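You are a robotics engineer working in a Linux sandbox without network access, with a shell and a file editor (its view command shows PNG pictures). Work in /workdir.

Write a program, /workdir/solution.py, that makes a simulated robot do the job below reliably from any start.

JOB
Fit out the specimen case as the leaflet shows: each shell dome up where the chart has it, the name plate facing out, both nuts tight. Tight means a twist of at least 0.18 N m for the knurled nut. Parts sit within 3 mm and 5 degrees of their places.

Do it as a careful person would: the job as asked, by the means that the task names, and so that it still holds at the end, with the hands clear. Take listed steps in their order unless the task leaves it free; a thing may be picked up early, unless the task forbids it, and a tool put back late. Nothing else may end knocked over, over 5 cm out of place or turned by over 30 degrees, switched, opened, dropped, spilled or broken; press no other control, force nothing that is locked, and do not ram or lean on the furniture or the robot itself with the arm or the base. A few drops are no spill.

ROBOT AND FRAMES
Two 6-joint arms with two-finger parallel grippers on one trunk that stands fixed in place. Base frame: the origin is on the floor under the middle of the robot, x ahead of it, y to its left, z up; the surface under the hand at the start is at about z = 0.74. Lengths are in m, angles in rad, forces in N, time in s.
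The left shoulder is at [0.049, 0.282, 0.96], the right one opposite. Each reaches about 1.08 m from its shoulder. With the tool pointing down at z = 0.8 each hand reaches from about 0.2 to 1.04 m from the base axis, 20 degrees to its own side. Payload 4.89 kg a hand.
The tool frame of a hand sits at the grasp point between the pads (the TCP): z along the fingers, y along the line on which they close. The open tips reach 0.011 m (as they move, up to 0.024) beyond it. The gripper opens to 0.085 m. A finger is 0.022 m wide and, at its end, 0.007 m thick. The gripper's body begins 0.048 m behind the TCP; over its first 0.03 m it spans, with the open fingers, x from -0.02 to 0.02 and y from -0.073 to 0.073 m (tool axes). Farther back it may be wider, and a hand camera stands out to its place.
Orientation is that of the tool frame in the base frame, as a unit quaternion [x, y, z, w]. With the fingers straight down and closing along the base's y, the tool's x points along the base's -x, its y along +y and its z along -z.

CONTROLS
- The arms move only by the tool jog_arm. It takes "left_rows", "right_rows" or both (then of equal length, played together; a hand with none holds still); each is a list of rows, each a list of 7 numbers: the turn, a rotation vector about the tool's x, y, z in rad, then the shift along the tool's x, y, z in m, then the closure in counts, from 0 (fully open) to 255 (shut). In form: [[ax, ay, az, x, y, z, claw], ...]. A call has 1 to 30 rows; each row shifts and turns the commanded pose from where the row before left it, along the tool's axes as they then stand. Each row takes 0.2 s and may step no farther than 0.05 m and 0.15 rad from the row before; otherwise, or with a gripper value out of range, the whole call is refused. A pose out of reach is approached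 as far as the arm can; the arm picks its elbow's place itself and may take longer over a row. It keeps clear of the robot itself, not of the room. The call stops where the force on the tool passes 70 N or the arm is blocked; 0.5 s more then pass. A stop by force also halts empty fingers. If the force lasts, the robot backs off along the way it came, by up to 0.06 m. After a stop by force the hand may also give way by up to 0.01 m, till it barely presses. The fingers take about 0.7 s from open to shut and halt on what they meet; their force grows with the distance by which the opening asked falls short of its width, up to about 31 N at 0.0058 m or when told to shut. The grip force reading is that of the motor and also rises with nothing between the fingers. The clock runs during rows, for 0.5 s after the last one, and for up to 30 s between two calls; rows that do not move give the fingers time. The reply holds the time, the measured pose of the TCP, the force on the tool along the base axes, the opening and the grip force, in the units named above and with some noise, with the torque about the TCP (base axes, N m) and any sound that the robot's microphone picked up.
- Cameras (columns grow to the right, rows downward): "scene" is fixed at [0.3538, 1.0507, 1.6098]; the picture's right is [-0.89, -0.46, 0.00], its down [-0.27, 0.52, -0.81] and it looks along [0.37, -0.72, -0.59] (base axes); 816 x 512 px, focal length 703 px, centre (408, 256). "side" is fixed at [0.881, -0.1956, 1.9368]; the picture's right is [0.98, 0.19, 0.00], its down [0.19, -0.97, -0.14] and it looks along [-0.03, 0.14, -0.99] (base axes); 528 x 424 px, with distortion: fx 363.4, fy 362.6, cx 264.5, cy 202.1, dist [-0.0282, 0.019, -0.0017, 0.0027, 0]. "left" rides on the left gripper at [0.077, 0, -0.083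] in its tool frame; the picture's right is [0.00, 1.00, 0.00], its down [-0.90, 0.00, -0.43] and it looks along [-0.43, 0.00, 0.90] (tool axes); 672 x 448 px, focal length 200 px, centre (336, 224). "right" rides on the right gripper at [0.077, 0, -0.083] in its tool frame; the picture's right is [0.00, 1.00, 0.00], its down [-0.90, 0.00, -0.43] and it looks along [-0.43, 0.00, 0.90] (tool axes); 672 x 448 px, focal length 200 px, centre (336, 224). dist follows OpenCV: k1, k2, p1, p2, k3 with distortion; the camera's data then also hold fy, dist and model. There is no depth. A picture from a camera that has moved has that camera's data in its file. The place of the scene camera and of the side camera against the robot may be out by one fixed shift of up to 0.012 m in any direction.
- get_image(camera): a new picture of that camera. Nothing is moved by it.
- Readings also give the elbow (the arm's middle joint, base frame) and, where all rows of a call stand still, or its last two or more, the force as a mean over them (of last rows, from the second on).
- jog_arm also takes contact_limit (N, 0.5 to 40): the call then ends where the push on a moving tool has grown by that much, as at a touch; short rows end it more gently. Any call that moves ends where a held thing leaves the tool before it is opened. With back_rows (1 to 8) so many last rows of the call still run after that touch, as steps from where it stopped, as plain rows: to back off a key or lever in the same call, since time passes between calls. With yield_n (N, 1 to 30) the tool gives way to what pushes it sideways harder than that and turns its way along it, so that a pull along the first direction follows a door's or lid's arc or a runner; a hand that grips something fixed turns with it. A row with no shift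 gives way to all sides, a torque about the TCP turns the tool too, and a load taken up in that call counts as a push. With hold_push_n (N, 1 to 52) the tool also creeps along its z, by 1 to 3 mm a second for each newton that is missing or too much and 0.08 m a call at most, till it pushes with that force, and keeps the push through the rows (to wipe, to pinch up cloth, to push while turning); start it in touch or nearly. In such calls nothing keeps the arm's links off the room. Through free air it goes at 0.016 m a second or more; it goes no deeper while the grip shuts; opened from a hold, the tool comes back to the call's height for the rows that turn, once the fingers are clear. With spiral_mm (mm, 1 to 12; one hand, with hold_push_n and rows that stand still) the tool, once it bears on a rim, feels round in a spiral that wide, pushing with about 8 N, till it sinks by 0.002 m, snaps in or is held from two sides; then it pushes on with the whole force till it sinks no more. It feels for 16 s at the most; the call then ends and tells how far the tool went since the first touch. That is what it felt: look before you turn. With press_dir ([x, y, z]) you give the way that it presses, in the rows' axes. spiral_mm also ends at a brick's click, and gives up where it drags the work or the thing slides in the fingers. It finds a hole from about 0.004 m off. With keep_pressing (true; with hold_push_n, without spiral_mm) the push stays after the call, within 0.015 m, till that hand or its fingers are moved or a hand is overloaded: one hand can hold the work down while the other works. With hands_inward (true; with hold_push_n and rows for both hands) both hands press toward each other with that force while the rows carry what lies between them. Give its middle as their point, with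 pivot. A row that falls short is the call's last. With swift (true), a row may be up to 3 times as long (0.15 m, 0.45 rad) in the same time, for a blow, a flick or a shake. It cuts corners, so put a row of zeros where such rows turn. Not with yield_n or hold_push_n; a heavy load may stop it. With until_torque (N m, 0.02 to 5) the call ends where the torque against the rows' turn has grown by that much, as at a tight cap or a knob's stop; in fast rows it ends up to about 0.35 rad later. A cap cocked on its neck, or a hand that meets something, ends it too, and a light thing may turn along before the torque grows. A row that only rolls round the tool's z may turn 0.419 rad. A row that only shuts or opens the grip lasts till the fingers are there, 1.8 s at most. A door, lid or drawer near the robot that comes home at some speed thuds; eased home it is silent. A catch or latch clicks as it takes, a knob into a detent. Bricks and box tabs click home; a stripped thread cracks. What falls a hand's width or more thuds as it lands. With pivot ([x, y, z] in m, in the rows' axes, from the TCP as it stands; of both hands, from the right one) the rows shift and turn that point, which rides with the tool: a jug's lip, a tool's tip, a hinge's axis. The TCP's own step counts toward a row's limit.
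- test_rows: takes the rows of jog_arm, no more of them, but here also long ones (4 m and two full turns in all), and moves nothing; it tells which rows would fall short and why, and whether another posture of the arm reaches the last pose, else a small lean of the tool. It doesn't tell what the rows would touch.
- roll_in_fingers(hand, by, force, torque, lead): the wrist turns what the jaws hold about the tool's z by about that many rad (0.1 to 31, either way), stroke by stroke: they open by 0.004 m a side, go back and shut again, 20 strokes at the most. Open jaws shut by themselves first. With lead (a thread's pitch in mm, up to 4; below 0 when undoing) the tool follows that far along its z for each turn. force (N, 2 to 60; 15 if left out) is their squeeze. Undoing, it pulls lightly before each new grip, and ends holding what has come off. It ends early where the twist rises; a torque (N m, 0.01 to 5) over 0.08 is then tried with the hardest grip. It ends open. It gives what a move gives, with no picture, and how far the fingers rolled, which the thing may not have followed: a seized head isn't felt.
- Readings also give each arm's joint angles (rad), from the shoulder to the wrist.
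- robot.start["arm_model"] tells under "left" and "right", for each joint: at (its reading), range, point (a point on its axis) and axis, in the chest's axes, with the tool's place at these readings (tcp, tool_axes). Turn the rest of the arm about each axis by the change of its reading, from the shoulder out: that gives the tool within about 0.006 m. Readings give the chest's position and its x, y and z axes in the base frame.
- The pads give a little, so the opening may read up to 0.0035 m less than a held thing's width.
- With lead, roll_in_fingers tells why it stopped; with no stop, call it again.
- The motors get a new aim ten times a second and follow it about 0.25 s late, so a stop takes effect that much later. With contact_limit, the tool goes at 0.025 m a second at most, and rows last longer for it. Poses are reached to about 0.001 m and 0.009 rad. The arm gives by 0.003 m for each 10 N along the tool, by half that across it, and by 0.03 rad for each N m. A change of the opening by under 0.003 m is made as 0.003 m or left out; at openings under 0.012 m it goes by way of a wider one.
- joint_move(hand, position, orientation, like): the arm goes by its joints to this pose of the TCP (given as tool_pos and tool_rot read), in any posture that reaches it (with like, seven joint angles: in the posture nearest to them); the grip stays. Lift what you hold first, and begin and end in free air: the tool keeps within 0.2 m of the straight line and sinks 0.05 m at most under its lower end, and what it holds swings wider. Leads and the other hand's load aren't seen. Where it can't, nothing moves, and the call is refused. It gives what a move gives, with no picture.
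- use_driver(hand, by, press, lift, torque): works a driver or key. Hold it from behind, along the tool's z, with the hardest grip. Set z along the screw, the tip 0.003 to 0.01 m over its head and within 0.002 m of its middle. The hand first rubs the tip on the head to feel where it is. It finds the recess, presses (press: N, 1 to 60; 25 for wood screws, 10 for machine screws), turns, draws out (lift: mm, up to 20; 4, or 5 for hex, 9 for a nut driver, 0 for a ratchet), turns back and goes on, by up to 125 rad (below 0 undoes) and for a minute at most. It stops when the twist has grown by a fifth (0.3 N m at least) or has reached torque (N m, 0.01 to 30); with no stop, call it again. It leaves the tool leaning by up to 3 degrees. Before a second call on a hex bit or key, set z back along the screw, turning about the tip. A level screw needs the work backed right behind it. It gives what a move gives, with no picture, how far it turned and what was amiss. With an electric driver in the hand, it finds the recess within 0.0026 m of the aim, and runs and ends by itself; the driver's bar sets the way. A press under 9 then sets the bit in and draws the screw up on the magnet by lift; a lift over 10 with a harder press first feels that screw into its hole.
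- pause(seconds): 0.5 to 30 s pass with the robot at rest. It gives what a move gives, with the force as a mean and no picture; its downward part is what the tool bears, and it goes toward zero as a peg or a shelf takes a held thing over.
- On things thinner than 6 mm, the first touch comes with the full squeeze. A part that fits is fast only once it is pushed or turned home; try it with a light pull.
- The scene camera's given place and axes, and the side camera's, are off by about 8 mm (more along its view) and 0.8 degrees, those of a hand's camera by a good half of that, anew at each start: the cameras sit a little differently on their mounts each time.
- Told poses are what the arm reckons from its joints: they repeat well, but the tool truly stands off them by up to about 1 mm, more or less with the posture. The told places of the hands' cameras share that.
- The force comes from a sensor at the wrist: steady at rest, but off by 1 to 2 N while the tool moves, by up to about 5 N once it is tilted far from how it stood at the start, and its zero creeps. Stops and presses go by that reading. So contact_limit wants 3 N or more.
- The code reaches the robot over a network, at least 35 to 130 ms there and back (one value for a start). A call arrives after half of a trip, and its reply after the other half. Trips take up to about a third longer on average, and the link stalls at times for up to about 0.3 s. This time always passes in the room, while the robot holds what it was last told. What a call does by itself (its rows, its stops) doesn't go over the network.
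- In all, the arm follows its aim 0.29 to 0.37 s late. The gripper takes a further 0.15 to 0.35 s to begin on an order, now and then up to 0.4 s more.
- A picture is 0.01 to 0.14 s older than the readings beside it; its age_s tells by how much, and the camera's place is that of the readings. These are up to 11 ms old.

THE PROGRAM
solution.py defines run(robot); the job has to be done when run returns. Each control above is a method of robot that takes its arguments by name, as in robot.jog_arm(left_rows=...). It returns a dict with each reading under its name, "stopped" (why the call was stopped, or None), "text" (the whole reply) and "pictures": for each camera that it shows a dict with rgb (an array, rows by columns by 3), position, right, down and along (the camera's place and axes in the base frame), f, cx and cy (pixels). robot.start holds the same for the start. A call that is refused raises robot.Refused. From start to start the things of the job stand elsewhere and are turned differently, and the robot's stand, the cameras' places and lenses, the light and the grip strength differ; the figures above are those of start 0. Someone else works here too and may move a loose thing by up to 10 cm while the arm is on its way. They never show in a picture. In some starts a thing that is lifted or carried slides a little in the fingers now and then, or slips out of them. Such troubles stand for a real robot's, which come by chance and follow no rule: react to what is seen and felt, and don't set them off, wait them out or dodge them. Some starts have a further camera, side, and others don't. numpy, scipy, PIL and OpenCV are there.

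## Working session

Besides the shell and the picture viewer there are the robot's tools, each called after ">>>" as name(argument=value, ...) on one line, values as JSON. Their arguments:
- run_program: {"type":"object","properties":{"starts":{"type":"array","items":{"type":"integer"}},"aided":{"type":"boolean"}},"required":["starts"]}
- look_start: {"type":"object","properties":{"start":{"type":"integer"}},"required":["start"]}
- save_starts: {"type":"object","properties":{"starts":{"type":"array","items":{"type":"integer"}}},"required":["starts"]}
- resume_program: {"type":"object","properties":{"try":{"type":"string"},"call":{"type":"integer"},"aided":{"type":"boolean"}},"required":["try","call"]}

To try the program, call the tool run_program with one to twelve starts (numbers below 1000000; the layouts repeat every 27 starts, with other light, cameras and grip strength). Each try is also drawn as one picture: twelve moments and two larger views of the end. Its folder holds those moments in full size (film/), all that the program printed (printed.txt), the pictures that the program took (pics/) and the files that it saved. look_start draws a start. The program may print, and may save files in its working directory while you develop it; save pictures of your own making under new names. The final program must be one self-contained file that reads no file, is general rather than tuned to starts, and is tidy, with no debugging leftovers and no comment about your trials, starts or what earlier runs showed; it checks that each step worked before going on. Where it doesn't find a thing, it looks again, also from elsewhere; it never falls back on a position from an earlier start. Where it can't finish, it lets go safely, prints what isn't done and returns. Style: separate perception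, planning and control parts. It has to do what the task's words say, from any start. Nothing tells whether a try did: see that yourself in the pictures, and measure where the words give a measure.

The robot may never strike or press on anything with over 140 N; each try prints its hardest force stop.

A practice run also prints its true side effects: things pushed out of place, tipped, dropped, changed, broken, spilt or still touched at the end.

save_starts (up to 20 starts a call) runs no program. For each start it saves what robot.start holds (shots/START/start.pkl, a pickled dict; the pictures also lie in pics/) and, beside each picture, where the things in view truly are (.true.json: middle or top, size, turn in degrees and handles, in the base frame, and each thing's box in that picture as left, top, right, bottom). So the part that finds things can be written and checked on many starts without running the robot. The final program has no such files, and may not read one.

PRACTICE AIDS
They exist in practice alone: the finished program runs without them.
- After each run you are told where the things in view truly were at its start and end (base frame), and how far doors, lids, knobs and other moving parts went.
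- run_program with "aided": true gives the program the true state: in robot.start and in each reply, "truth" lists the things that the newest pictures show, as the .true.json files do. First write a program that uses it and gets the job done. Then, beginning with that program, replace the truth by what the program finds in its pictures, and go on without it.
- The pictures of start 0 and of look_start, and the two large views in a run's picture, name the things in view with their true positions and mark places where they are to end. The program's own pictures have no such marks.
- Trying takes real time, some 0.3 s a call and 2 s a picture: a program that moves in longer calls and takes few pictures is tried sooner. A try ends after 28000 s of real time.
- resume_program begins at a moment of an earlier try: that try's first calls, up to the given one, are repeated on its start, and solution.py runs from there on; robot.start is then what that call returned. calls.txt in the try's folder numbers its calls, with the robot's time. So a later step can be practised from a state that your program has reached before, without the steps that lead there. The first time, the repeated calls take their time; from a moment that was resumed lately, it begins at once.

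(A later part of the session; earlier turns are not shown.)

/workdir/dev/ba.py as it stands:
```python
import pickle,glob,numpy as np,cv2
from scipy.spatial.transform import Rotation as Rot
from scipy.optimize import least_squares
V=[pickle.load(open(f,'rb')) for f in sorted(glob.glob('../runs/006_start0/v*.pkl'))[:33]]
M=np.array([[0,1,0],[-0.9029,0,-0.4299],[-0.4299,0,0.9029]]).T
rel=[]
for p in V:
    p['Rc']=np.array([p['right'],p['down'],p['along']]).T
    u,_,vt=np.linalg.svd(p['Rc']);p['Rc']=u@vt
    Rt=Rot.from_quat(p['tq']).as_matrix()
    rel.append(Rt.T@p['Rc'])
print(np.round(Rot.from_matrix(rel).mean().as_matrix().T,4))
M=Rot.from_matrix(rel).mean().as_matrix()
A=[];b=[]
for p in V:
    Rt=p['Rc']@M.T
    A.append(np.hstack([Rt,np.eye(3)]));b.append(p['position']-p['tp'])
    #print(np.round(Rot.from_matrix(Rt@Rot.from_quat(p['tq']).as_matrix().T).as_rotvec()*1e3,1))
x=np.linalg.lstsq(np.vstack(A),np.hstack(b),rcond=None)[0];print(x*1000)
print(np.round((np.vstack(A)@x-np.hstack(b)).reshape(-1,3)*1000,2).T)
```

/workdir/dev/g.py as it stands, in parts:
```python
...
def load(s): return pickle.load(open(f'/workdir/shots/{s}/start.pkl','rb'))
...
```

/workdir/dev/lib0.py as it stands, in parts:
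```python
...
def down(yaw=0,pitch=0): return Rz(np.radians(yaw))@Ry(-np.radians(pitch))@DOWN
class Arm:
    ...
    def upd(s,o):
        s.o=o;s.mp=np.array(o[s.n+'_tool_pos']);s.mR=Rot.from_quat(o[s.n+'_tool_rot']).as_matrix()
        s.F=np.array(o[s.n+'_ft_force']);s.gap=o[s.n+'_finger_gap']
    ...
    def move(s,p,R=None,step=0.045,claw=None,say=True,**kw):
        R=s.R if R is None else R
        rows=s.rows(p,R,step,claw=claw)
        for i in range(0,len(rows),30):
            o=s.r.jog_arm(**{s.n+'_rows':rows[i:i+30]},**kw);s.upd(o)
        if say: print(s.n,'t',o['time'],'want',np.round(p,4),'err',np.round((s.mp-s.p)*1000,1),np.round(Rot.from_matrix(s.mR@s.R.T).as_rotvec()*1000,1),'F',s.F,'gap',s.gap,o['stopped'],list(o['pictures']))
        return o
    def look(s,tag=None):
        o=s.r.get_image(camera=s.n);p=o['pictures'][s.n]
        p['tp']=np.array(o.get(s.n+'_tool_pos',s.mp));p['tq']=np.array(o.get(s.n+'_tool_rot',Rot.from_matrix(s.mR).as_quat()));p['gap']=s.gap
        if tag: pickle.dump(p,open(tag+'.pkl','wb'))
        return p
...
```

```bash
cd /workdir/dev; cat >> ba.py <<'E'
import itertools
K=np.array([[200.1,0,336],[0,200.1,224],[0,0,1]])
dark=np.mean([cv2.cvtColor(p['rgb'],cv2.COLOR_RGB2GRAY)>70 for p in V],0)
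gm=cv2.dilate((dark<0.12).astype(np.uint8),np.ones((9,9)))
gm[:230]=0
cv2.imwrite('../v/gm.png',gm*255)
# LK matching through plane-induced warps
def H(p,z):
    P=K@p['Rc'].T;return np.c_[P[:,0],P[:,1],P@(np.array([0,0,z])-p['position'])]
G=[cv2.GaussianBlur(cv2.cvtColor(p['rgb'],cv2.COLOR_RGB2GRAY),(0,0),0.6) for p in V]
sift=cv2.SIFT_create(3000,contrastThreshold=0.012)
F=[]
for p,g in zip(V,G):
    # rectified views
    c=p['position'];s=0.0006;W=900
    o=c[:2]+(p['along'][:2]*0.1)-W*s/2
    A=np.array([[s,0,o[0]],[0,s,o[1]],[0,0,1]]);Hh=H(p,0.75)@A
    r=cv2.warpPerspective(g,Hh,(W,W),flags=cv2.WARP_INVERSE_MAP|cv2.INTER_CUBIC)
    m=cv2.warpPerspective((1-gm)*255,Hh,(W,W),flags=cv2.WARP_INVERSE_MAP|cv2.INTER_NEAREST)
    m=cv2.erode(m,np.ones((15,15)))
    k,d=sift.detectAndCompute(r,m);pt=np.array([q.pt for q in k])-0.25
    uv=cv2.perspectiveTransform(pt[None],Hh)[0];F.append((uv,d,pt*s+o))
bf=cv2.BFMatcher();Mt=[]
for i,j in itertools.combinations(range(len(V)),2):
    for a,b in bf.knnMatch(F[i][1],F[j][1],k=2):
        if a.distance<0.6*b.distance and np.linalg.norm(F[i][2][a.queryIdx]-F[j][2][a.trainIdx])<0.03: Mt.append((i,j,*F[i][0][a.queryIdx],*F[j][0][a.trainIdx]))
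Mt=np.array(Mt);print(len(Mt));I=Mt[:,0].astype(int);J=Mt[:,1].astype(int)
Rc=np.array([p['Rc'] for p in V]);C=np.array([p['position'] for p in V]);TP=np.array([p['tp'] for p in V])
def res(x,src,full=False):
    Ct=C if src=='cam' else TP+(Rc@M.T)@np.array([0.0769,0,-0.0832])
    R=Rc@Rot.from_rotvec(x[:3]).as_matrix();c=Ct+Rc@x[3:6]
    f=200.1+x[6]*100
    def rays(k,uv):
        d=np.c_[(uv-[336+x[7]*100,224+x[8]*100])/f,np.ones(len(uv))];d[:,:2]*=(1+x[9]*(d[:,:2]**2).sum(1))[:,None]
        d=np.einsum('nij,nj->ni',R[k],d);return d/np.linalg.norm(d,axis=1)[:,None]
    a,b=rays(I,Mt[:,2:4]),rays(J,Mt[:,4:6]);t=c[J]-c[I];t/=np.linalg.norm(t,axis=1)[:,None]
    e=(np.cross(a,b)*t).sum(1)/np.sqrt((np.cross(a,t)**2).sum(1)+(np.cross(b,t)**2).sum(1))*200
    return e
for src in('cam','tp'):
  for free in (6,7,10):
    r=least_squares(lambda y:res(np.r_[y,np.zeros(10-free)],src),np.zeros(free),loss='cauchy',f_scale=0.3,x_scale=0.01)
    print(src,np.round(r.x*1000,2),np.median(abs(r.fun)),r.cost)
E
python3 ba.py | tail -7
```

```text
7535
cam [-5.55  9.43 -7.87  1.98 -2.23  4.31] 0.18631175183004314 203.8485946055079
cam [-5.16  9.32 -7.87  1.99 -2.2   3.79  7.4 ] 0.1818620632316043 202.40926864275707
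cam [-2.92  6.93 -8.27  1.74 -2.32  4.03  2.82 -7.69 -6.81 -0.49] 0.17277304965030396 192.6548845841973
tp [-6.06  9.57 -8.14  1.95 -2.22  4.19] 0.16602341296854314 187.20144036199525
tp [-5.72  9.48 -8.15  1.96 -2.2   3.77  6.14] 0.16614590956198025 186.05096907259963
tp [-4.74  7.56 -8.5   1.78 -2.26  3.84  3.81 -5.95 -3.17 -0.44] 0.15852194208673132 180.37486263476652
```

```bash
cd /workdir/dev; cat > rect.py <<'E'
import pickle,numpy as np,cv2
from scipy.spatial.transform import Rotation as Rot
M=np.array([[0.0,1,0],[-0.9026,0,-0.4304],[-0.4304,0,0.9026]]).T
def cam(f,x=np.array([-6.06,9.57,-8.14,1.95,-2.22,4.19])/1e3):
    p=pickle.load(open(f,'rb'));Rc=np.array([p['right'],p['down'],p['along']]).T
    u,_,vt=np.linalg.svd(Rc);Rc=u@vt
    p['R']=Rc@Rot.from_rotvec(x[:3]).as_matrix();p['c']=p['tp']+Rc@M.T@np.array([0.0769,0,-0.0832])+Rc@x[3:6];return p
def prj(p,X):
    q=(np.asarray(X)-p['c'])@p['R'];return q[...,:2]/q[...,2:]*200.1+[336,224]
def rect(p,o,ex,ey,u0,u1,v0,v1,s,grid=0.01):
    us=np.arange(u0,u1,s);vs=np.arange(v1,v0,-s)
    X=np.array(o)+us[None,:,None]*np.array(ex)+vs[:,None,None]*np.array(ey)
    uv=prj(p,X).astype(np.float32);im=cv2.remap(p['rgb'][:,:,::-1],uv[...,0],uv[...,1],cv2.INTER_CUBIC)
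    im=(255*(im/255.)**0.7).astype(np.uint8)
    for u in np.arange(np.ceil(u0/grid)*grid,u1,grid):
        for v in np.arange(np.ceil(v0/grid)*grid,v1,grid):
            cv2.drawMarker(im,(int(round((u-u0)/s)),int(round((v1-v)/s))),(255,0,0),0,4)
        cv2.putText(im,str(round(u*1000)),(int((u-u0)/s)-10,im.shape[0]-3),0,0.35,(255,0,0),1)
    for v in np.arange(np.ceil(v0/grid)*grid,v1,grid): cv2.putText(im,str(round(v*1000)),(1,int((v1-v)/s)+4),0,0.35,(255,0,0),1)
    return im
def tri(obs):
    A=np.zeros((3,3));b=np.zeros(3)
    for p,u,v in obs:
        d=p['R']@np.array([(u-336)/200.1,(v-224)/200.1,1]);d/=np.linalg.norm(d);Q=np.eye(3)-np.outer(d,d);A+=Q;b+=Q@p['c']
    return np.linalg.solve(A,b)
V=lambda i:cam(f'/workdir/runs/006_start0/v{i:02d}.pkl')
E
python3 -c "
from rect import *
a=np.radians(-91);ex=np.array([np.cos(a),np.sin(a),0]);ey=np.array([-np.sin(a),np.cos(a),0]);ez=np.array([0,0,1.])
o=np.array([0.748,-0.051,0.776])
r=[rect(V(i),o,ex,ey,0.08,0.2,-0.09,0.09,0.00025) for i in (13,16,14)]
r2=rect(V(20),o,ex,ey,-0.18,0.18,-0.1,-0.05,0.00025)[:,:1440]
r3=rect(V(24),o,ex,ey,-0.18,0.18,0.05,0.1,0.00025)[:,:1440]
cv2.imwrite('../v/a.png',np.vstack([np.hstack([q[:,:480] for q in r]),r2,r3]))
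"
```

```text
(no output)
```

View /workdir/v/a.png

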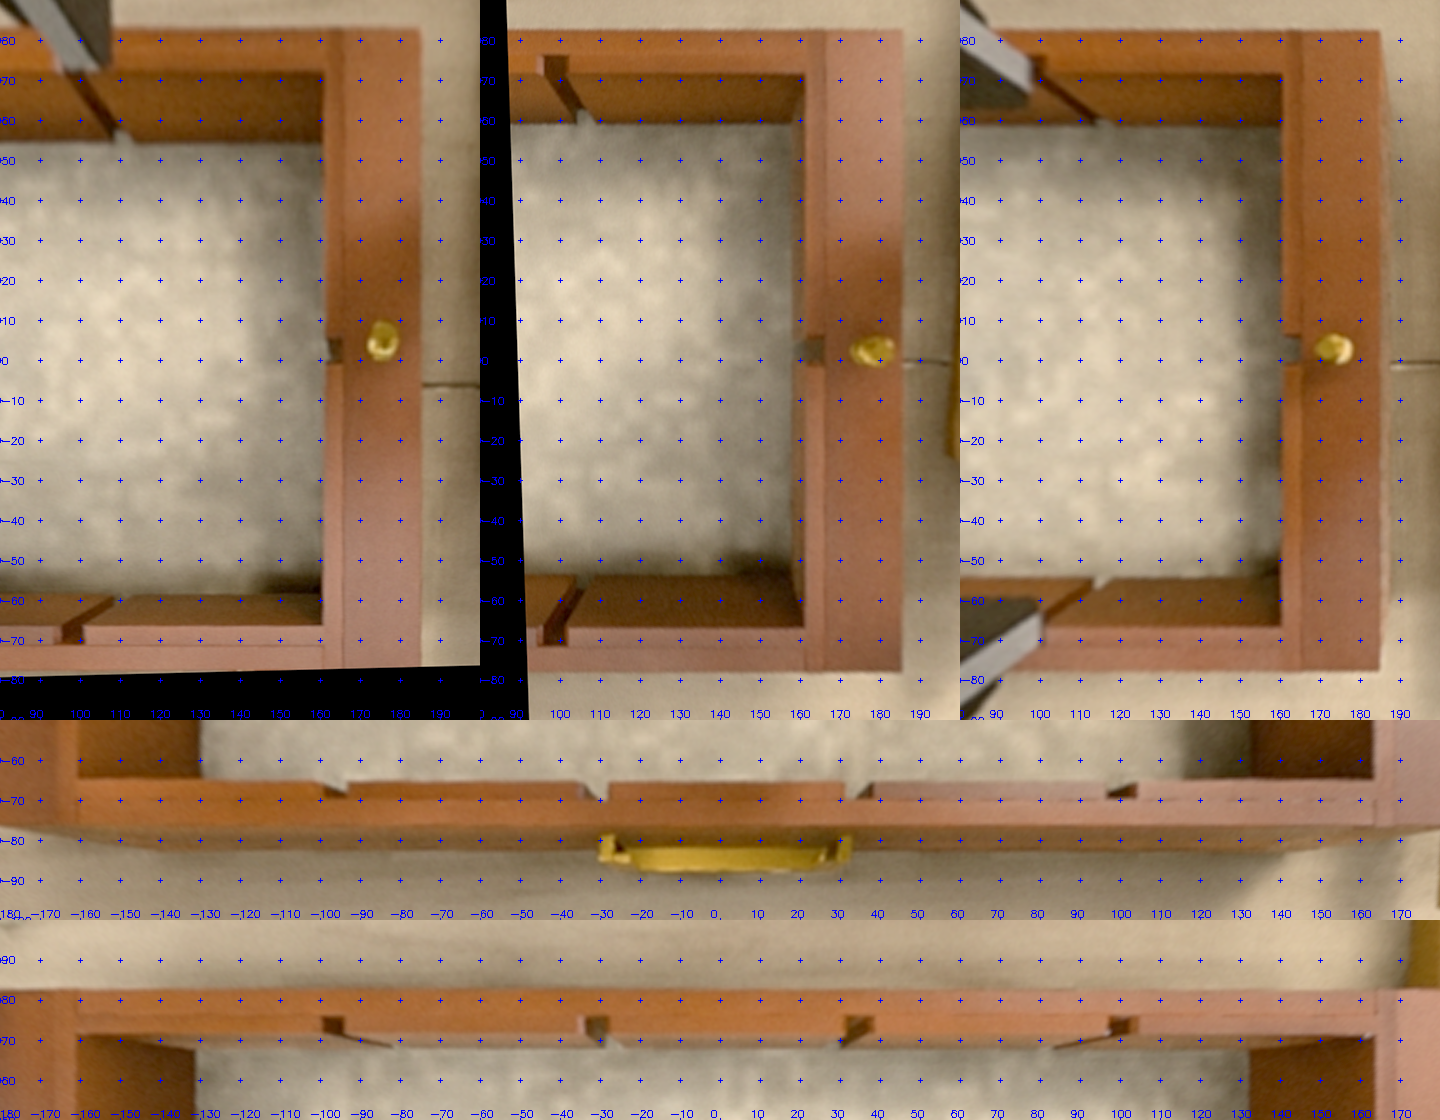

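```bash
cd /workdir/dev; cat > ef.py <<'E'
from rect import *
from scipy.optimize import least_squares
from scipy.ndimage import map_coordinates
gm=cv2.imread('/workdir/v/gm.png',0)>0
def Rz(a): return Rot.from_rotvec([0,0,a]).as_matrix()
def seg(a,b,n): 
    a,b=np.array(a,float),np.array(b,float);t=(np.arange(n)+.5)/n
    return a+t[:,None]*(b-a),np.tile((b-a)/np.linalg.norm(b-a),(n,1))
def hidden(P,c,boxes,eps=0.0004):
    d=c-P;out=np.zeros(len(P),bool)
    for lo,hi in boxes:
        with np.errstate(divide='ignore',invalid='ignore'):
            t0=(np.array(lo)+eps-P)/d;t1=(np.array(hi)-eps-P)/d
        a=np.minimum(t0,t1).max(1);b=np.maximum(t0,t1).min(1);out|=(a<b)&(b>0)&(a<1)
    return out
def measure(p,P,T,rng):
    uv=prj(p,P);t=prj(p,P+T*1e-4)-uv;L=np.linalg.norm(t,axis=1);t/=L[:,None]+1e-9;n=np.c_[-t[:,1],t[:,0]]
    ok=(uv[:,0]>6)&(uv[:,0]<665)&(uv[:,1]>6)&(uv[:,1]<441)&(((P-p['c'])@p['R'])[:,2]>0.02)
    ui=np.clip(uv,0,[671,447]).astype(int);ok&=~gm[ui[:,1],ui[:,0]]
    s=np.arange(-rng-1,rng+1.01,0.25)
    im=p['rgb'].astype(np.float32)
    prof=0
    for k in(-1,0,1):
        q=(uv[:,None]+s[None,:,None]*n[:,None]+k*t[:,None]).astype(np.float32)
        prof=prof+cv2.remap(im,q[...,0],q[...,1],cv2.INTER_CUBIC)/3
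    g=np.linalg.norm(prof[:,6:]-prof[:,:-6],axis=2);s=s[3:-3]
    i=np.argmax(g[:,1:-1],1)+1;r=np.arange(len(P));a,b,c=g[r,i-1],g[r,i],g[r,i+1]
    ok&=(b>=a)&(b>=c)&(b>12)
    off=s[i]+0.25*0.5*(a-c)/np.minimum(a-2*b+c,-1e-6)
    pol=np.sign((prof[r,i+6]-prof[r,i]).sum(1))
    return ok,uv+off[:,None]*n,n*pol[:,None],b
def fit(files,model,p0,fixed=(),x0=np.array([-6.06,9.57,-8.14,1.95,-2.22,4.19])/1e3,calib=False,rngs=(4,2,1.5,1.5),show=None):
    names=[k for k in p0 if k not in fixed];p=dict(p0);x=x0.copy();bias=0
    raw=[cam(f,np.zeros(6)) for f in files]
    def vs(x): return [dict(q,R=q['R']@Rot.from_rotvec(x[:3]).as_matrix(),c=q['c']+q['R']@x[3:6]) for q in raw]
    def world(p):
        S,B=model(p);P=np.vstack([s[0] for s in S]);T=np.vstack([s[1] for s in S]);R=Rz(p['yaw']);o=np.array([p['x'],p['y'],0.74]);return P,T,R,o,B
    for rng in rngs:
        P,T,R,o,B=world(p);obs=[]
        for v in vs(x):
            ok,q,n,w=measure(v,P@R.T+o,T@R.T,rng);ok&=~hidden(P,(v['c']-o)@R,B);obs.append((ok,q[ok],n[ok],np.minimum(w[ok],60)/60))
        def res(y,weight=True):
            pp=dict(p,**dict(zip(names,y)));xx=y[len(names)+1:] if calib else x
            P,T,R,o,B=world(pp);W=P@R.T+o
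            return np.concatenate([(((prj(v,W[ok])-q)*n).sum(1)+y[len(names)]*1000)*(w if weight else 1) for v,(ok,q,n,w) in zip(vs(xx),obs)])
        r=least_squares(res,np.r_[[p[k] for k in names],bias,x if calib else []],loss='cauchy',f_scale=0.3,x_scale=1e-3,max_nfev=20)
        p.update(zip(names,r.x));bias=r.x[len(names)]
        if calib:x=r.x[len(names)+1:]
    print({k:round(float(v)*1000,2) for k,v in p.items()},'bias',round(bias*1000,2),'x',np.round(x*1000,2),'med',np.median(abs(r.fun)),len(r.fun))
    if show is not None:
        P,T,R,o,B=world(p);ims=[]
        for i in show:
            v=vs(x)[i];im=cv2.resize(v['rgb'][:,:,::-1],None,fx=2,fy=2,interpolation=cv2.INTER_CUBIC)
            for u in prj(v,(P@R.T+o)[obs[i][0]]): cv2.circle(im,tuple(np.round((u+.5)*2-.5).astype(int)),1,(255,0,0),-1)
            ims.append(im[::-1,::-1][200:])
        cv2.imwrite('/workdir/v/a.png',np.vstack(ims))
    return p,x
E
cat > m_case.py <<'E'
from ef import *
def model(p):
    a,b,h,ai,bi,fl=[p[k] for k in('a','b','h','ai','bi','fl')];S=[]
    s1,s2,w,d,we,de=[p[k] for k in('s1','s2','w','d','we','de')]
    for sg in(1,-1):
        S+=[seg([-a,sg*b,h],[a,sg*b,h],40),seg([sg*a,-b,h],[sg*a,b,h],20)]
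        for c in(-0.13,-0.065,0,0.065,0.13):
            S+=[seg([c-0.026,sg*bi,h],[c+0.026,sg*bi,h],6),seg([c-0.026,sg*bi,fl],[c+0.026,sg*bi,fl],6)]
        for c in(-0.035,0.035):
            S+=[seg([sg*ai,c-0.028,h],[sg*ai,c+0.028,h],8),seg([sg*ai,c-0.028,fl],[sg*ai,c+0.028,fl],8)]
        for c in(-s2,-s1,s1,s2):
            for k in(1,-1): S+=[seg([c+k*w/2,sg*(bi+0.001),h],[c+k*w/2,sg*(bi+0.0035),h],2),seg([c+k*w/2,sg*bi,h-0.003],[c+k*w/2,sg*bi,fl+0.003],4)]
            S+=[seg([c-0.002,sg*d,h],[c+0.002,sg*d,h],2)]
        for k in(1,-1): S+=[seg([sg*(ai+0.001),k*we/2,h],[sg*(ai+0.0035),k*we/2,h],2),seg([sg*ai,k*we/2,h-0.003],[sg*ai,k*we/2,fl+0.003],4)]
        S+=[seg([sg*de,-0.002,h],[sg*de,0.002,h],2)]
    B=[([-a,bi,0],[a,b,h]),([-a,-b,0],[a,-bi,h]),([ai,-b,0],[a,b,h]),([-a,-b,0],[-ai,b,h])]
    return S,B
fs=[f'/workdir/runs/006_start0/v{i:02d}.pkl' for i in list(range(17))+list(range(20,28))]
p0=dict(x=0.751,y=-0.052,yaw=np.radians(-91),a=0.184,b=0.080,h=0.035,ai=0.160,bi=0.069,fl=0.008,s1=0.0325,s2=0.0975,w=0.0068,d=0.0735,we=0.0068,de=0.1645)
p,x=fit(fs,model,p0,calib=True,show=[0,13])
for f in fs: fit([f],model,p,fixed=[k for k in p0 if k not in('x','y','yaw')],x0=x,rngs=(1.5,))
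E
python3 m_case.py | awk 'NR==1{print} NR>1{print $2,$4,$6,$32,$(NF-1),$NF}'
```

```text
{'x': 750.66, 'y': -52.68, 'yaw': -1589.55, 'a': 183.58, 'b': 79.25, 'h': 37.8, 'ai': 159.67, 'bi': 68.35, 'fl': 8.21, 's1': 32.3, 's2': 97.12, 'w': 5.71, 'd': 72.92, 'we': 5.64, 'de': 164.28} bias -0.16 x [-6.04  8.92 -8.08  2.06 -2.28  4.28] med 0.17895869981154236 7380
750.73, -52.68, -1589.96, -0.13 0.143911196232182 408
750.74, -52.72, -1589.35, -0.19 0.10949969851707564 385
750.62, -52.89, -1590.7, -0.12 0.1497118295724244 341
750.76, -52.9, -1590.38, -0.18 0.137219958359771 394
750.65, -52.81, -1590.31, -0.1 0.13182501701379445 341
750.64, -52.91, -1589.52, -0.09 0.15553104482843713 413
750.52, -52.68, -1590.03, -0.15 0.14594518038599005 389
750.39, -52.72, -1590.25, -0.09 0.1734311982502978 348
750.45, -52.76, -1589.52, -0.14 0.12887883209795326 390
750.96, -52.44, -1590.75, -0.12 0.17086602947140445 296
750.68, -52.52, -1588.61, -0.21 0.192906207994071 359
750.75, -52.64, -1587.81, -0.18 0.292112935417646 346
750.6, -52.89, -1590.88, -0.25 0.11760079809742224 283
750.63, -52.6, -1589.3, -0.12 0.15709237760794564 229
750.77, -52.75, -1590.75, -0.18 0.1476462157716016 255
750.65, -52.4, -1588.04, -0.22 0.1364264351543566 209
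750.6, -52.51, -1589.84, -0.1 0.11619203294941907 124
750.71, -52.71, -1588.64, -0.21 0.16143090573608587 295
750.35, -52.71, -1591.29, -0.22 0.2134198614166093 212
750.84, -52.78, -1588.51, -0.25 0.13011359217137874 322
750.4, -52.65, -1586.08, -0.11 0.17954026685012264 215
751.0, -52.31, -1589.8, -0.04 0.22317005724191286 209
750.57, -52.5, -1591.84, 0.01 0.2648434917913234 218
750.68, -52.81, -1588.59, -0.13 0.14654822972175624 173
750.71, -52.76, -1592.58, -0.16 0.20554878195381848 226
```

```bash
cd /workdir/dev
python3 -c "
from rect import *
a=-1.58955;ex=np.array([np.cos(a),np.sin(a),0]);ey=np.array([-np.sin(a),np.cos(a),0]);ez=np.array([0,0,1.])
o=np.array([0.75066,-0.05268,0.74])
s=0.000125
r=[rect(V(i),o-0.0855*ey,ex,ez,-0.045,0.045,-0.005,0.045,s,0.005)[:400,:720] for i in (22,11)]
r2=[rect(V(i),o+0.028*ez,ex,ey,-0.045,0.045,-0.1,-0.07,s,0.005)[:240,:720] for i in (21,23)]
r3=[rect(V(i),o+0.174*ex,ey,ez,-0.0225,0.0225,0.03,0.06,s,0.005)[:240,:360] for i in (9,23)]+[rect(V(i),o,ex,ez,0.15,0.195,0.03,0.06,s,0.005)[:240,:360] for i in (15,11)]
r4=[rect(V(i),o+0.054*ez,ex,ey,0.15,0.195,-0.015,0.015,s,0.005)[:240,:360] for i in (13,14,16,15)]
cv2.imwrite('../v/a.png',np.vstack([np.hstack(q) for q in (r,r2,r3,r4)]))
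"
```

```text
(no output)
```

View /workdir/v/a.png

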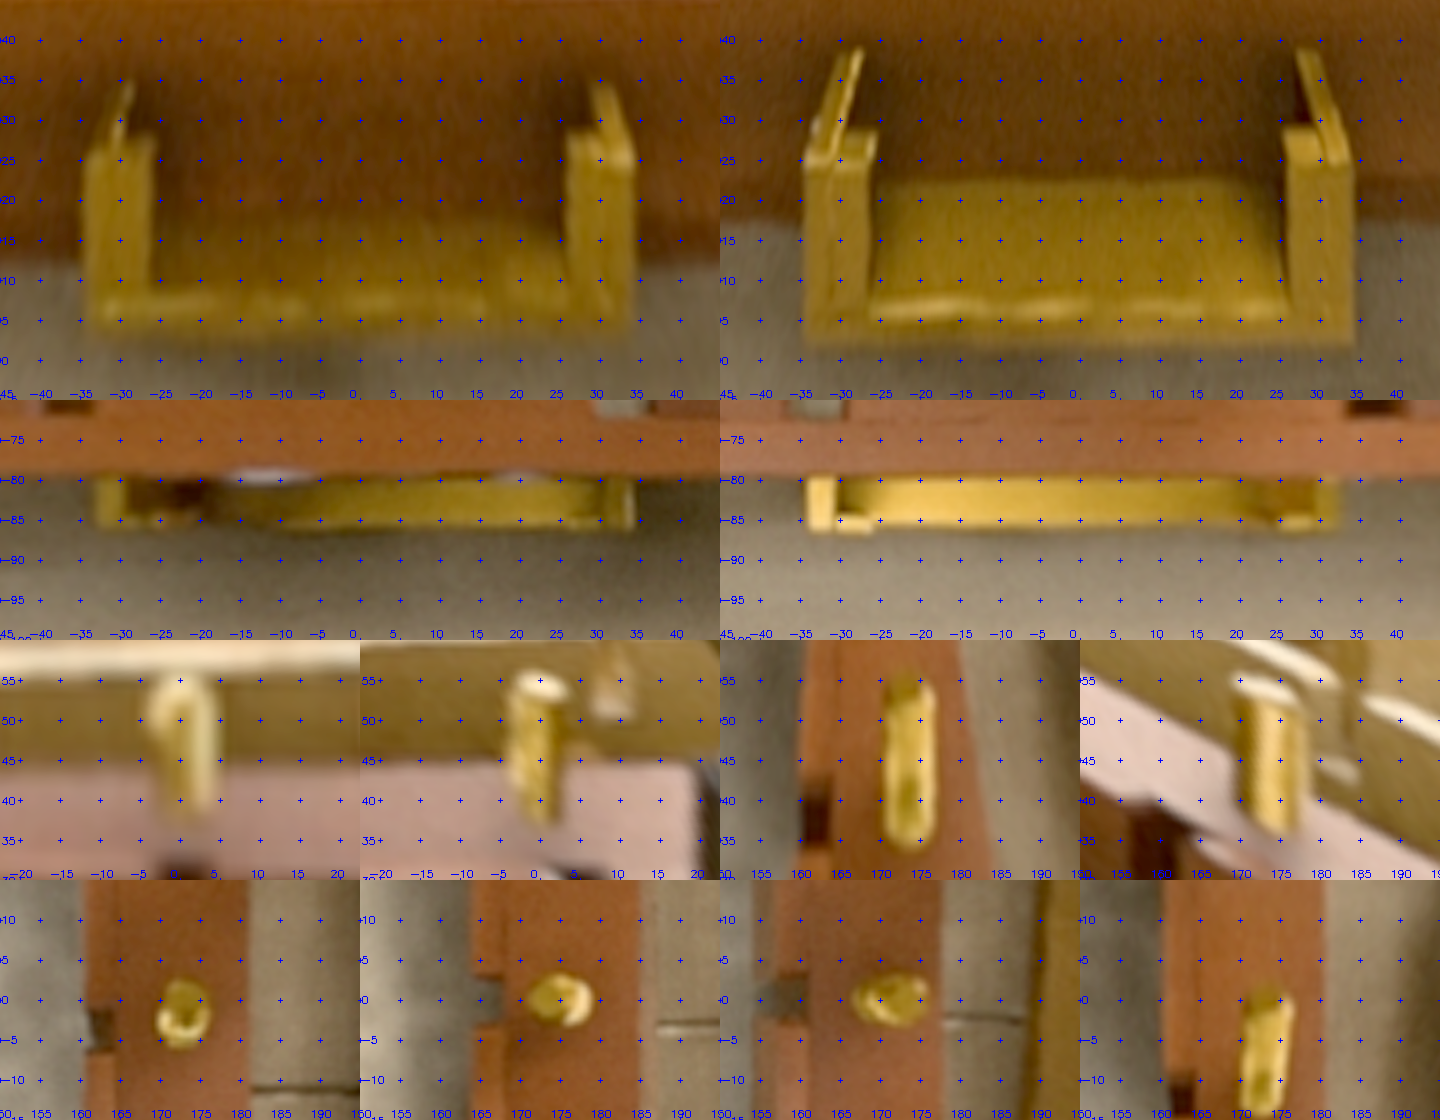

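```bash
cd /workdir/dev
cat > m_lid.py <<'E'
from ef import *
def circ(c,r,n,a0=0,a1=2*np.pi):
    t=a0+(np.arange(n)+.5)/n*(a1-a0);return np.array(c)+r*np.c_[np.cos(t),np.sin(t),0*t],np.c_[-np.sin(t),np.cos(t),0*t]
def model(p):
    a,b,bi,h,g,e,ro,ri,ez,kr,kz=[p[k] for k in('a','b','bi','h','g','e','ro','ri','ez','kr','kz')];S=[];B=[]
    for sg in(1,-1):
        S+=[seg([-a,sg*b,h],[a,sg*b,h],40),seg([-a,sg*bi,h],[a,sg*bi,h],40),seg([-a,sg*bi,g],[a,sg*bi,g],40)]
        for k in(1,-1): S+=[seg([k*a,sg*(bi+.001),h],[k*a,sg*(b-.001),h],4)]
        S+=[circ([sg*e,0,ez],ro,20),circ([sg*e,0,ez],ri,12)]
    S+=[circ([0,0,kz],kr,24)]
    B=[([-a,bi,0],[a,b,h]),([-a,-b,0],[a,-bi,h])]
    return S,B
fs=[f'/workdir/runs/004_start0/{n}.pkl' for n in 'lid0 lid1 lid2 case0 case1 case2 case3 rack0 rack1 rack3 rack4'.split()]
if __name__=='__main__':
    L=[cam(f) for f in fs]
    print(tri([(L[0],671-553/1.2,447-(1411-1076)/1.2),(L[1],671-(1181-806)/1.2,447-(1385-1076)/1.2),(L[9],671-181/1.2,447-(1010-538)/1.2)]))
    from g import onz
    def oz(p,u,v,z):
        d=p['R']@np.array([(u-336)/200.1,(v-224)/200.1,1]);return p['c']+d*(z-p['c'][2])/d[2]
    for u,v in((165,1408),(553,1411),(190,1335),(541,1338),(101,1513),(597,1518),(355,1404)): print(oz(L[0],671-u/1.2,447-(v-1076)/1.2,0.744))
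    p0=dict(x=0.699,y=-0.0225,yaw=np.radians(-90),a=0.184,b=0.0795,bi=0.0695,h=0.007,g=0.003,e=0.174,ro=0.007,ri=0.0035,ez=0.0035,kr=0.011,kz=0.025)
    p,x=fit(fs,model,p0,rngs=(6,4,2,1.5),show=[0,2])
E
python3 m_lid.py
```

```text
[ 0.6983161  -0.21034925  0.74440305]
[0.69826286 0.13799479 0.744     ]
[ 0.6987198  -0.21052271  0.744     ]
[0.77516985 0.14929701 0.744     ]
[ 0.77412461 -0.22022374  0.744     ]
[0.62020908 0.14757221 0.744     ]
[ 0.62118513 -0.21981715  0.744     ]
[ 0.70340741 -0.03342473  0.744     ]
{'x': 698.33, 'y': -24.72, 'yaw': -1569.39, 'a': 171.71, 'b': 77.45, 'bi': 67.46, 'h': 5.89, 'g': 5.59, 'e': 173.04, 'ro': 4.17, 'ri': 4.25, 'ez': 3.71, 'kr': 13.86, 'kz': 30.0} bias 1.03 x [-6.06  9.57 -8.14  1.95 -2.22  4.19] med 0.26574219037529 1012
```

View /workdir/v/a.png

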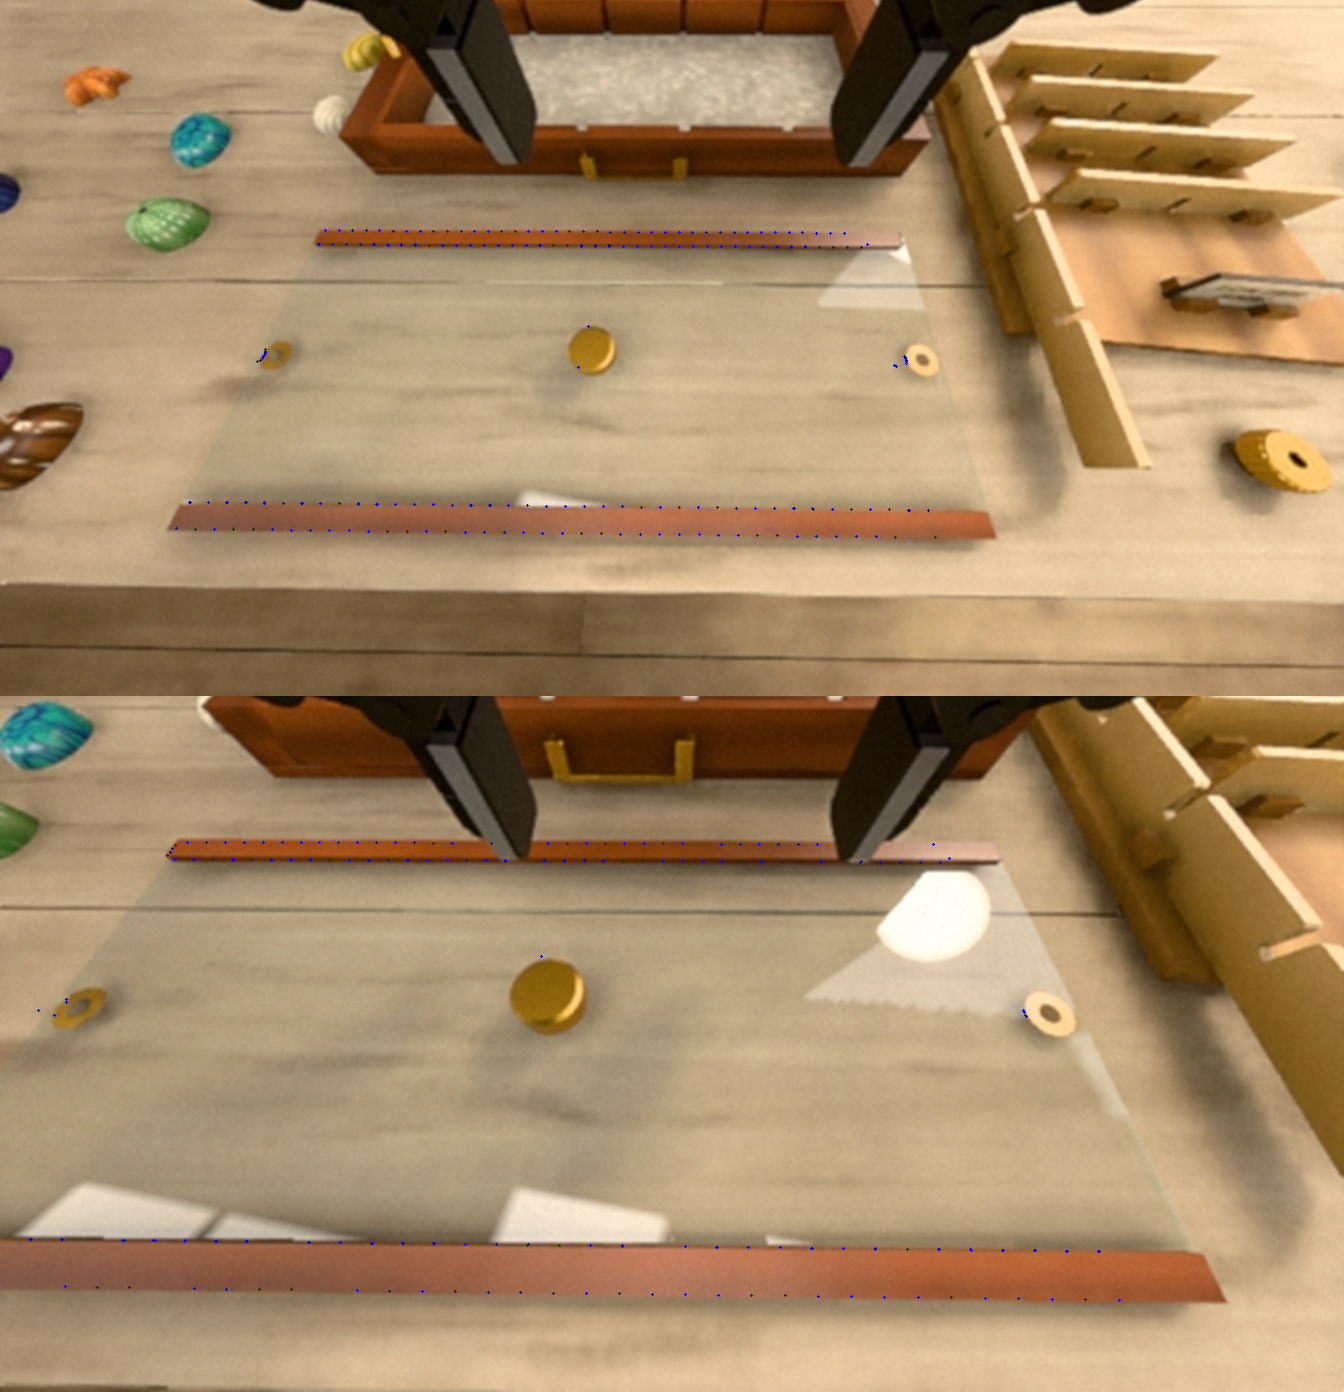

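```bash
cd /workdir/dev; sed -i 's/x=0.699,y=-0.0225/x=0.6985,y=-0.0362/; s/bi=0.0695,h=0.007,g=0.003/bi=0.0705,h=0.006,g=0.004/; s/ez=0.0035/ez=0.0045/; s/rngs=(6,4,2,1.5)/rngs=(2,2,1.5)/' m_lid.py; python3 m_lid.py | tail -1; python3 -c "
from rect import *
L=lambda n:cam(f'/workdir/runs/004_start0/{n}.pkl')
ex,ey,ez=np.eye(3);s=0.000125
o=np.array([0.6985,-0.0362,0.74])
r=[rect(L('lid1'),o,ex,ez,-0.0225,0.0225,-0.005,0.04,s,0.005)[:360,:360],rect(L('lid2'),o+0.03*ez,ex,ey,-0.0225,0.0225,-0.0225,0.0225,s,0.005)[:360,:360],rect(L('lid0'),o+0.03*ez,ex,ey,-0.0225,0.0225,-0.0225,0.0225,s,0.005)[:360,:360],rect(L('lid1'),o+0.0045*ez,ex,ey,-0.0225,0.0225,-0.1965,-0.1515,s,0.005)[:360,:360]]
def cen(p,z,x,y): return rect(p,[x,y,z],ex,ey,-0.0225,0.0225,-0.0225,0.0225,s,0.005)[:360,:360]
n=tri([(L('lid1'),671-(1497-806)/1.2,447-(1476-1076)/1.2),(L('rack1'),671-(1067-806)/1.2,447-410/1.2),(L('rack4'),671-(1424-806)/1.2,447-(742-538)/1.2)]);print(n)
r2=[cen(L(k),n[2],n[0],n[1]) for k in('lid1','rack1')]+[rect(L('rack4'),[n[0],n[1],0.74],ex,ez,-0.0225,0.0225,-0.015,0.03,s,0.005)[:360,:360]]
n=tri([(L('rack0'),671-585/1.2,447-308/1.2),(L('nut1'),671-356/1.2,447-(1306-1076)/1.2),(V(29),671-(1575-1345)/.4,447-(838-716)/.4)]);print(n)
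r2+=[rect(V(32),[n[0],n[1],0.74],ey,ez,-0.0225,0.0225,-0.015,0.03,s,0.005)[:360,:360]]
a=np.radians(-5);ex=np.array([np.cos(a),np.sin(a),0]);ey=np.array([-np.sin(a),np.cos(a),0])
o=np.array([0.812,-0.284,0.74]);s=0.00025
r3=[rect(V(16),o+0.0025*ey,ex,ez,-0.18,0.18,-0.005,0.04,s)[:180,:1440]]
r4=[rect(V(i),o-0.0275*ex,ey,ez,-0.19,-0.01,-0.005,0.04,s)[:180,:720] for i in(29,)]+[rect(L('rack1'),o-0.0725*ex,ey,ez,-0.19,-0.01,-0.005,0.04,s)[:180,:720]]
cv2.imwrite('../v/a.png',np.vstack([np.hstack(q) for q in (r,r2,r3,r4)]))
cv2.imwrite('../v/b.png',np.hstack([rect(V(i),o+z*ez,ex,ey,-0.18,0.18,-0.22,0.04,0.0005) for i,z in((28,0.034),(28,0.008))]))
"
```

```text
{'x': 698.2, 'y': -36.29, 'yaw': -1569.19, 'a': 181.26, 'b': 77.52, 'bi': 67.51, 'h': 7.81, 'g': 7.85, 'e': 173.78, 'ro': 7.89, 'ri': 3.42, 'ez': 4.38, 'kr': 10.09, 'kz': 24.54} bias -0.13 x [-6.06  9.57 -8.14  1.95 -2.22  4.19] med 0.15338734175816499 1370
[ 0.65213195 -0.35735716  0.75563738]
[ 0.83337068 -0.56146693  0.75350267]
```

View /workdir/v/a.png

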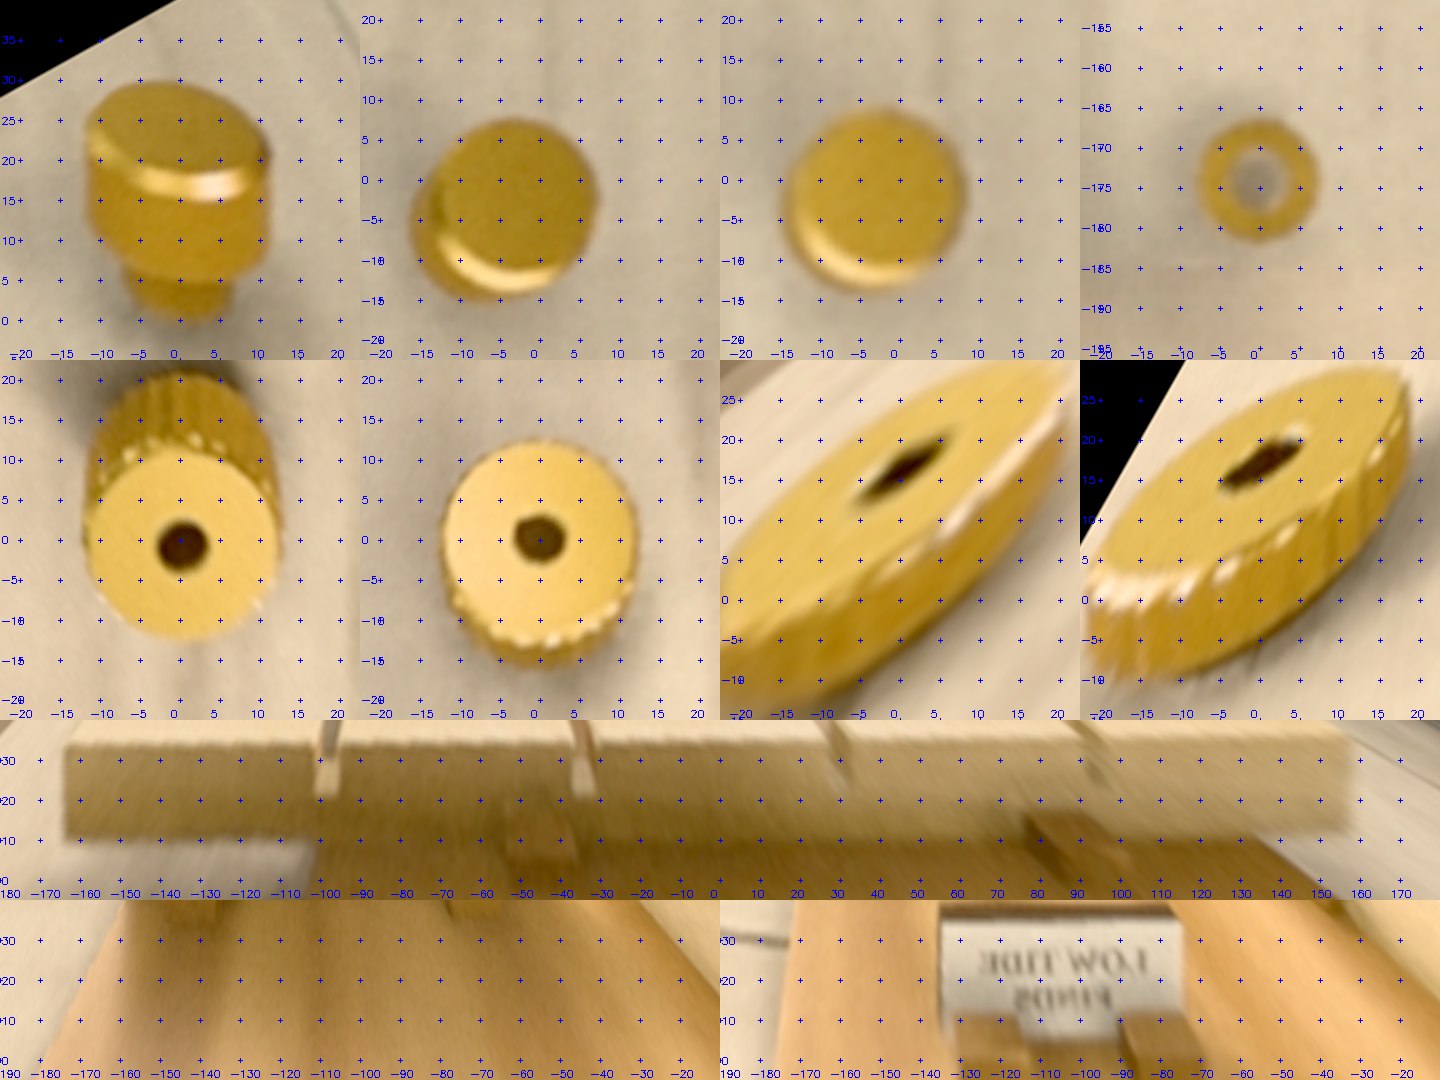

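View /workdir/v/b.png

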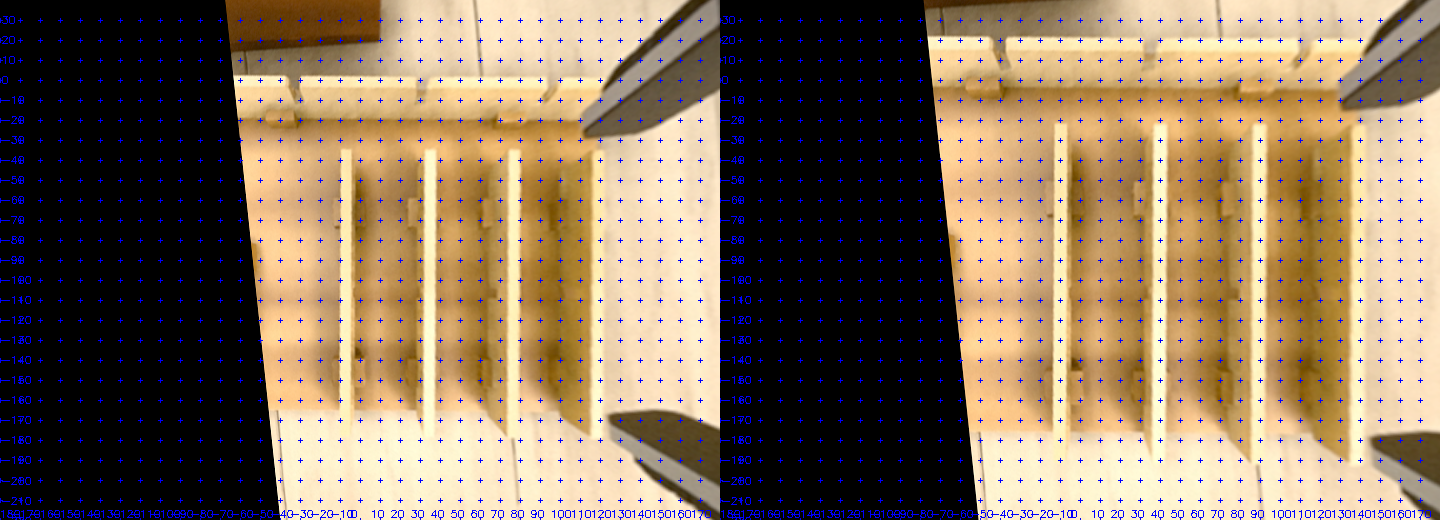

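```bash
cd /workdir
cat dev/lib0.py > solution.py; cat >> solution.py <<'E'
M=np.array([[0.0,1,0],[-0.9026,0,-0.4304],[-0.4304,0,0.9026]]).T
def run(robot):
    R=Arm(robot,'right')
    def rep(tag):
        q=R.look();Rc=np.array([q['right'],q['down'],q['along']]).T;Rt=Rc@M.T
        print(tag,'tcp',np.round((q['tp']-P0)*1e3,1),'cam',np.round((q['position']-Rt@[0.0769,0,-0.0832]-P0)*1e3,1),'rot',np.round(Rot.from_matrix(Rt@R0.T).as_rotvec()*1e3,1),R.o['right_joint angles'])
    P0=np.array([0.70,0.05,0.82]);R0=down(90)
    R.move(P0+[0,0,0.03],R0,say=False);rep('hi');R.move(P0,say=False);rep('at')
    robot.pause(seconds=2);rep('wait')
    for d in (0.2,0.4,0.6,0.8,0.6,0.4,0.2,0):
        R.move(P0+[d/1e3,0,0],say=False);rep(f'x{d}')
    for d in (0.3,0.6,0.3,0):
        R.move(P0+[0,d/1e3,0],say=False);rep(f'y{d}')
    for d in (1,2,4,6,4,2,0):
        R.move(P0,Rz(d/1e3)@R0,say=False);rep(f'yaw{d}')
    for d in (2,4,8,16):
        R.move(P0-[0,0,d/1e3],R0,say=False,step=0.002);rep(f'z{d}')
    R.move([0.7,-0.3,0.9],down(0))
    R.move([0.70,-0.55,0.9],down(0))
    for c in (0,60,120,170,200,225,255):
        R.move([0.70,-0.55,0.775],claw=c,say=False);R.move(R.p,say=False);R.look(f'f{c}')
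        rows=R.rows([0.70,-0.55,0.745],R.R,step=0.001)
        o=robot.jog_arm(right_rows=rows[:30],contact_limit=4);R.upd(o)
        print(c,R.gap,R.mp,R.F,o['stopped'],o['right_finger_force'])
        o=robot.pause(seconds=0.5);R.upd(o);print('   ',R.mp,R.F)
        R.p=R.mp.copy()
        R.move(R.p+[0,0,0.01])
E
```

```text
(no output)
```

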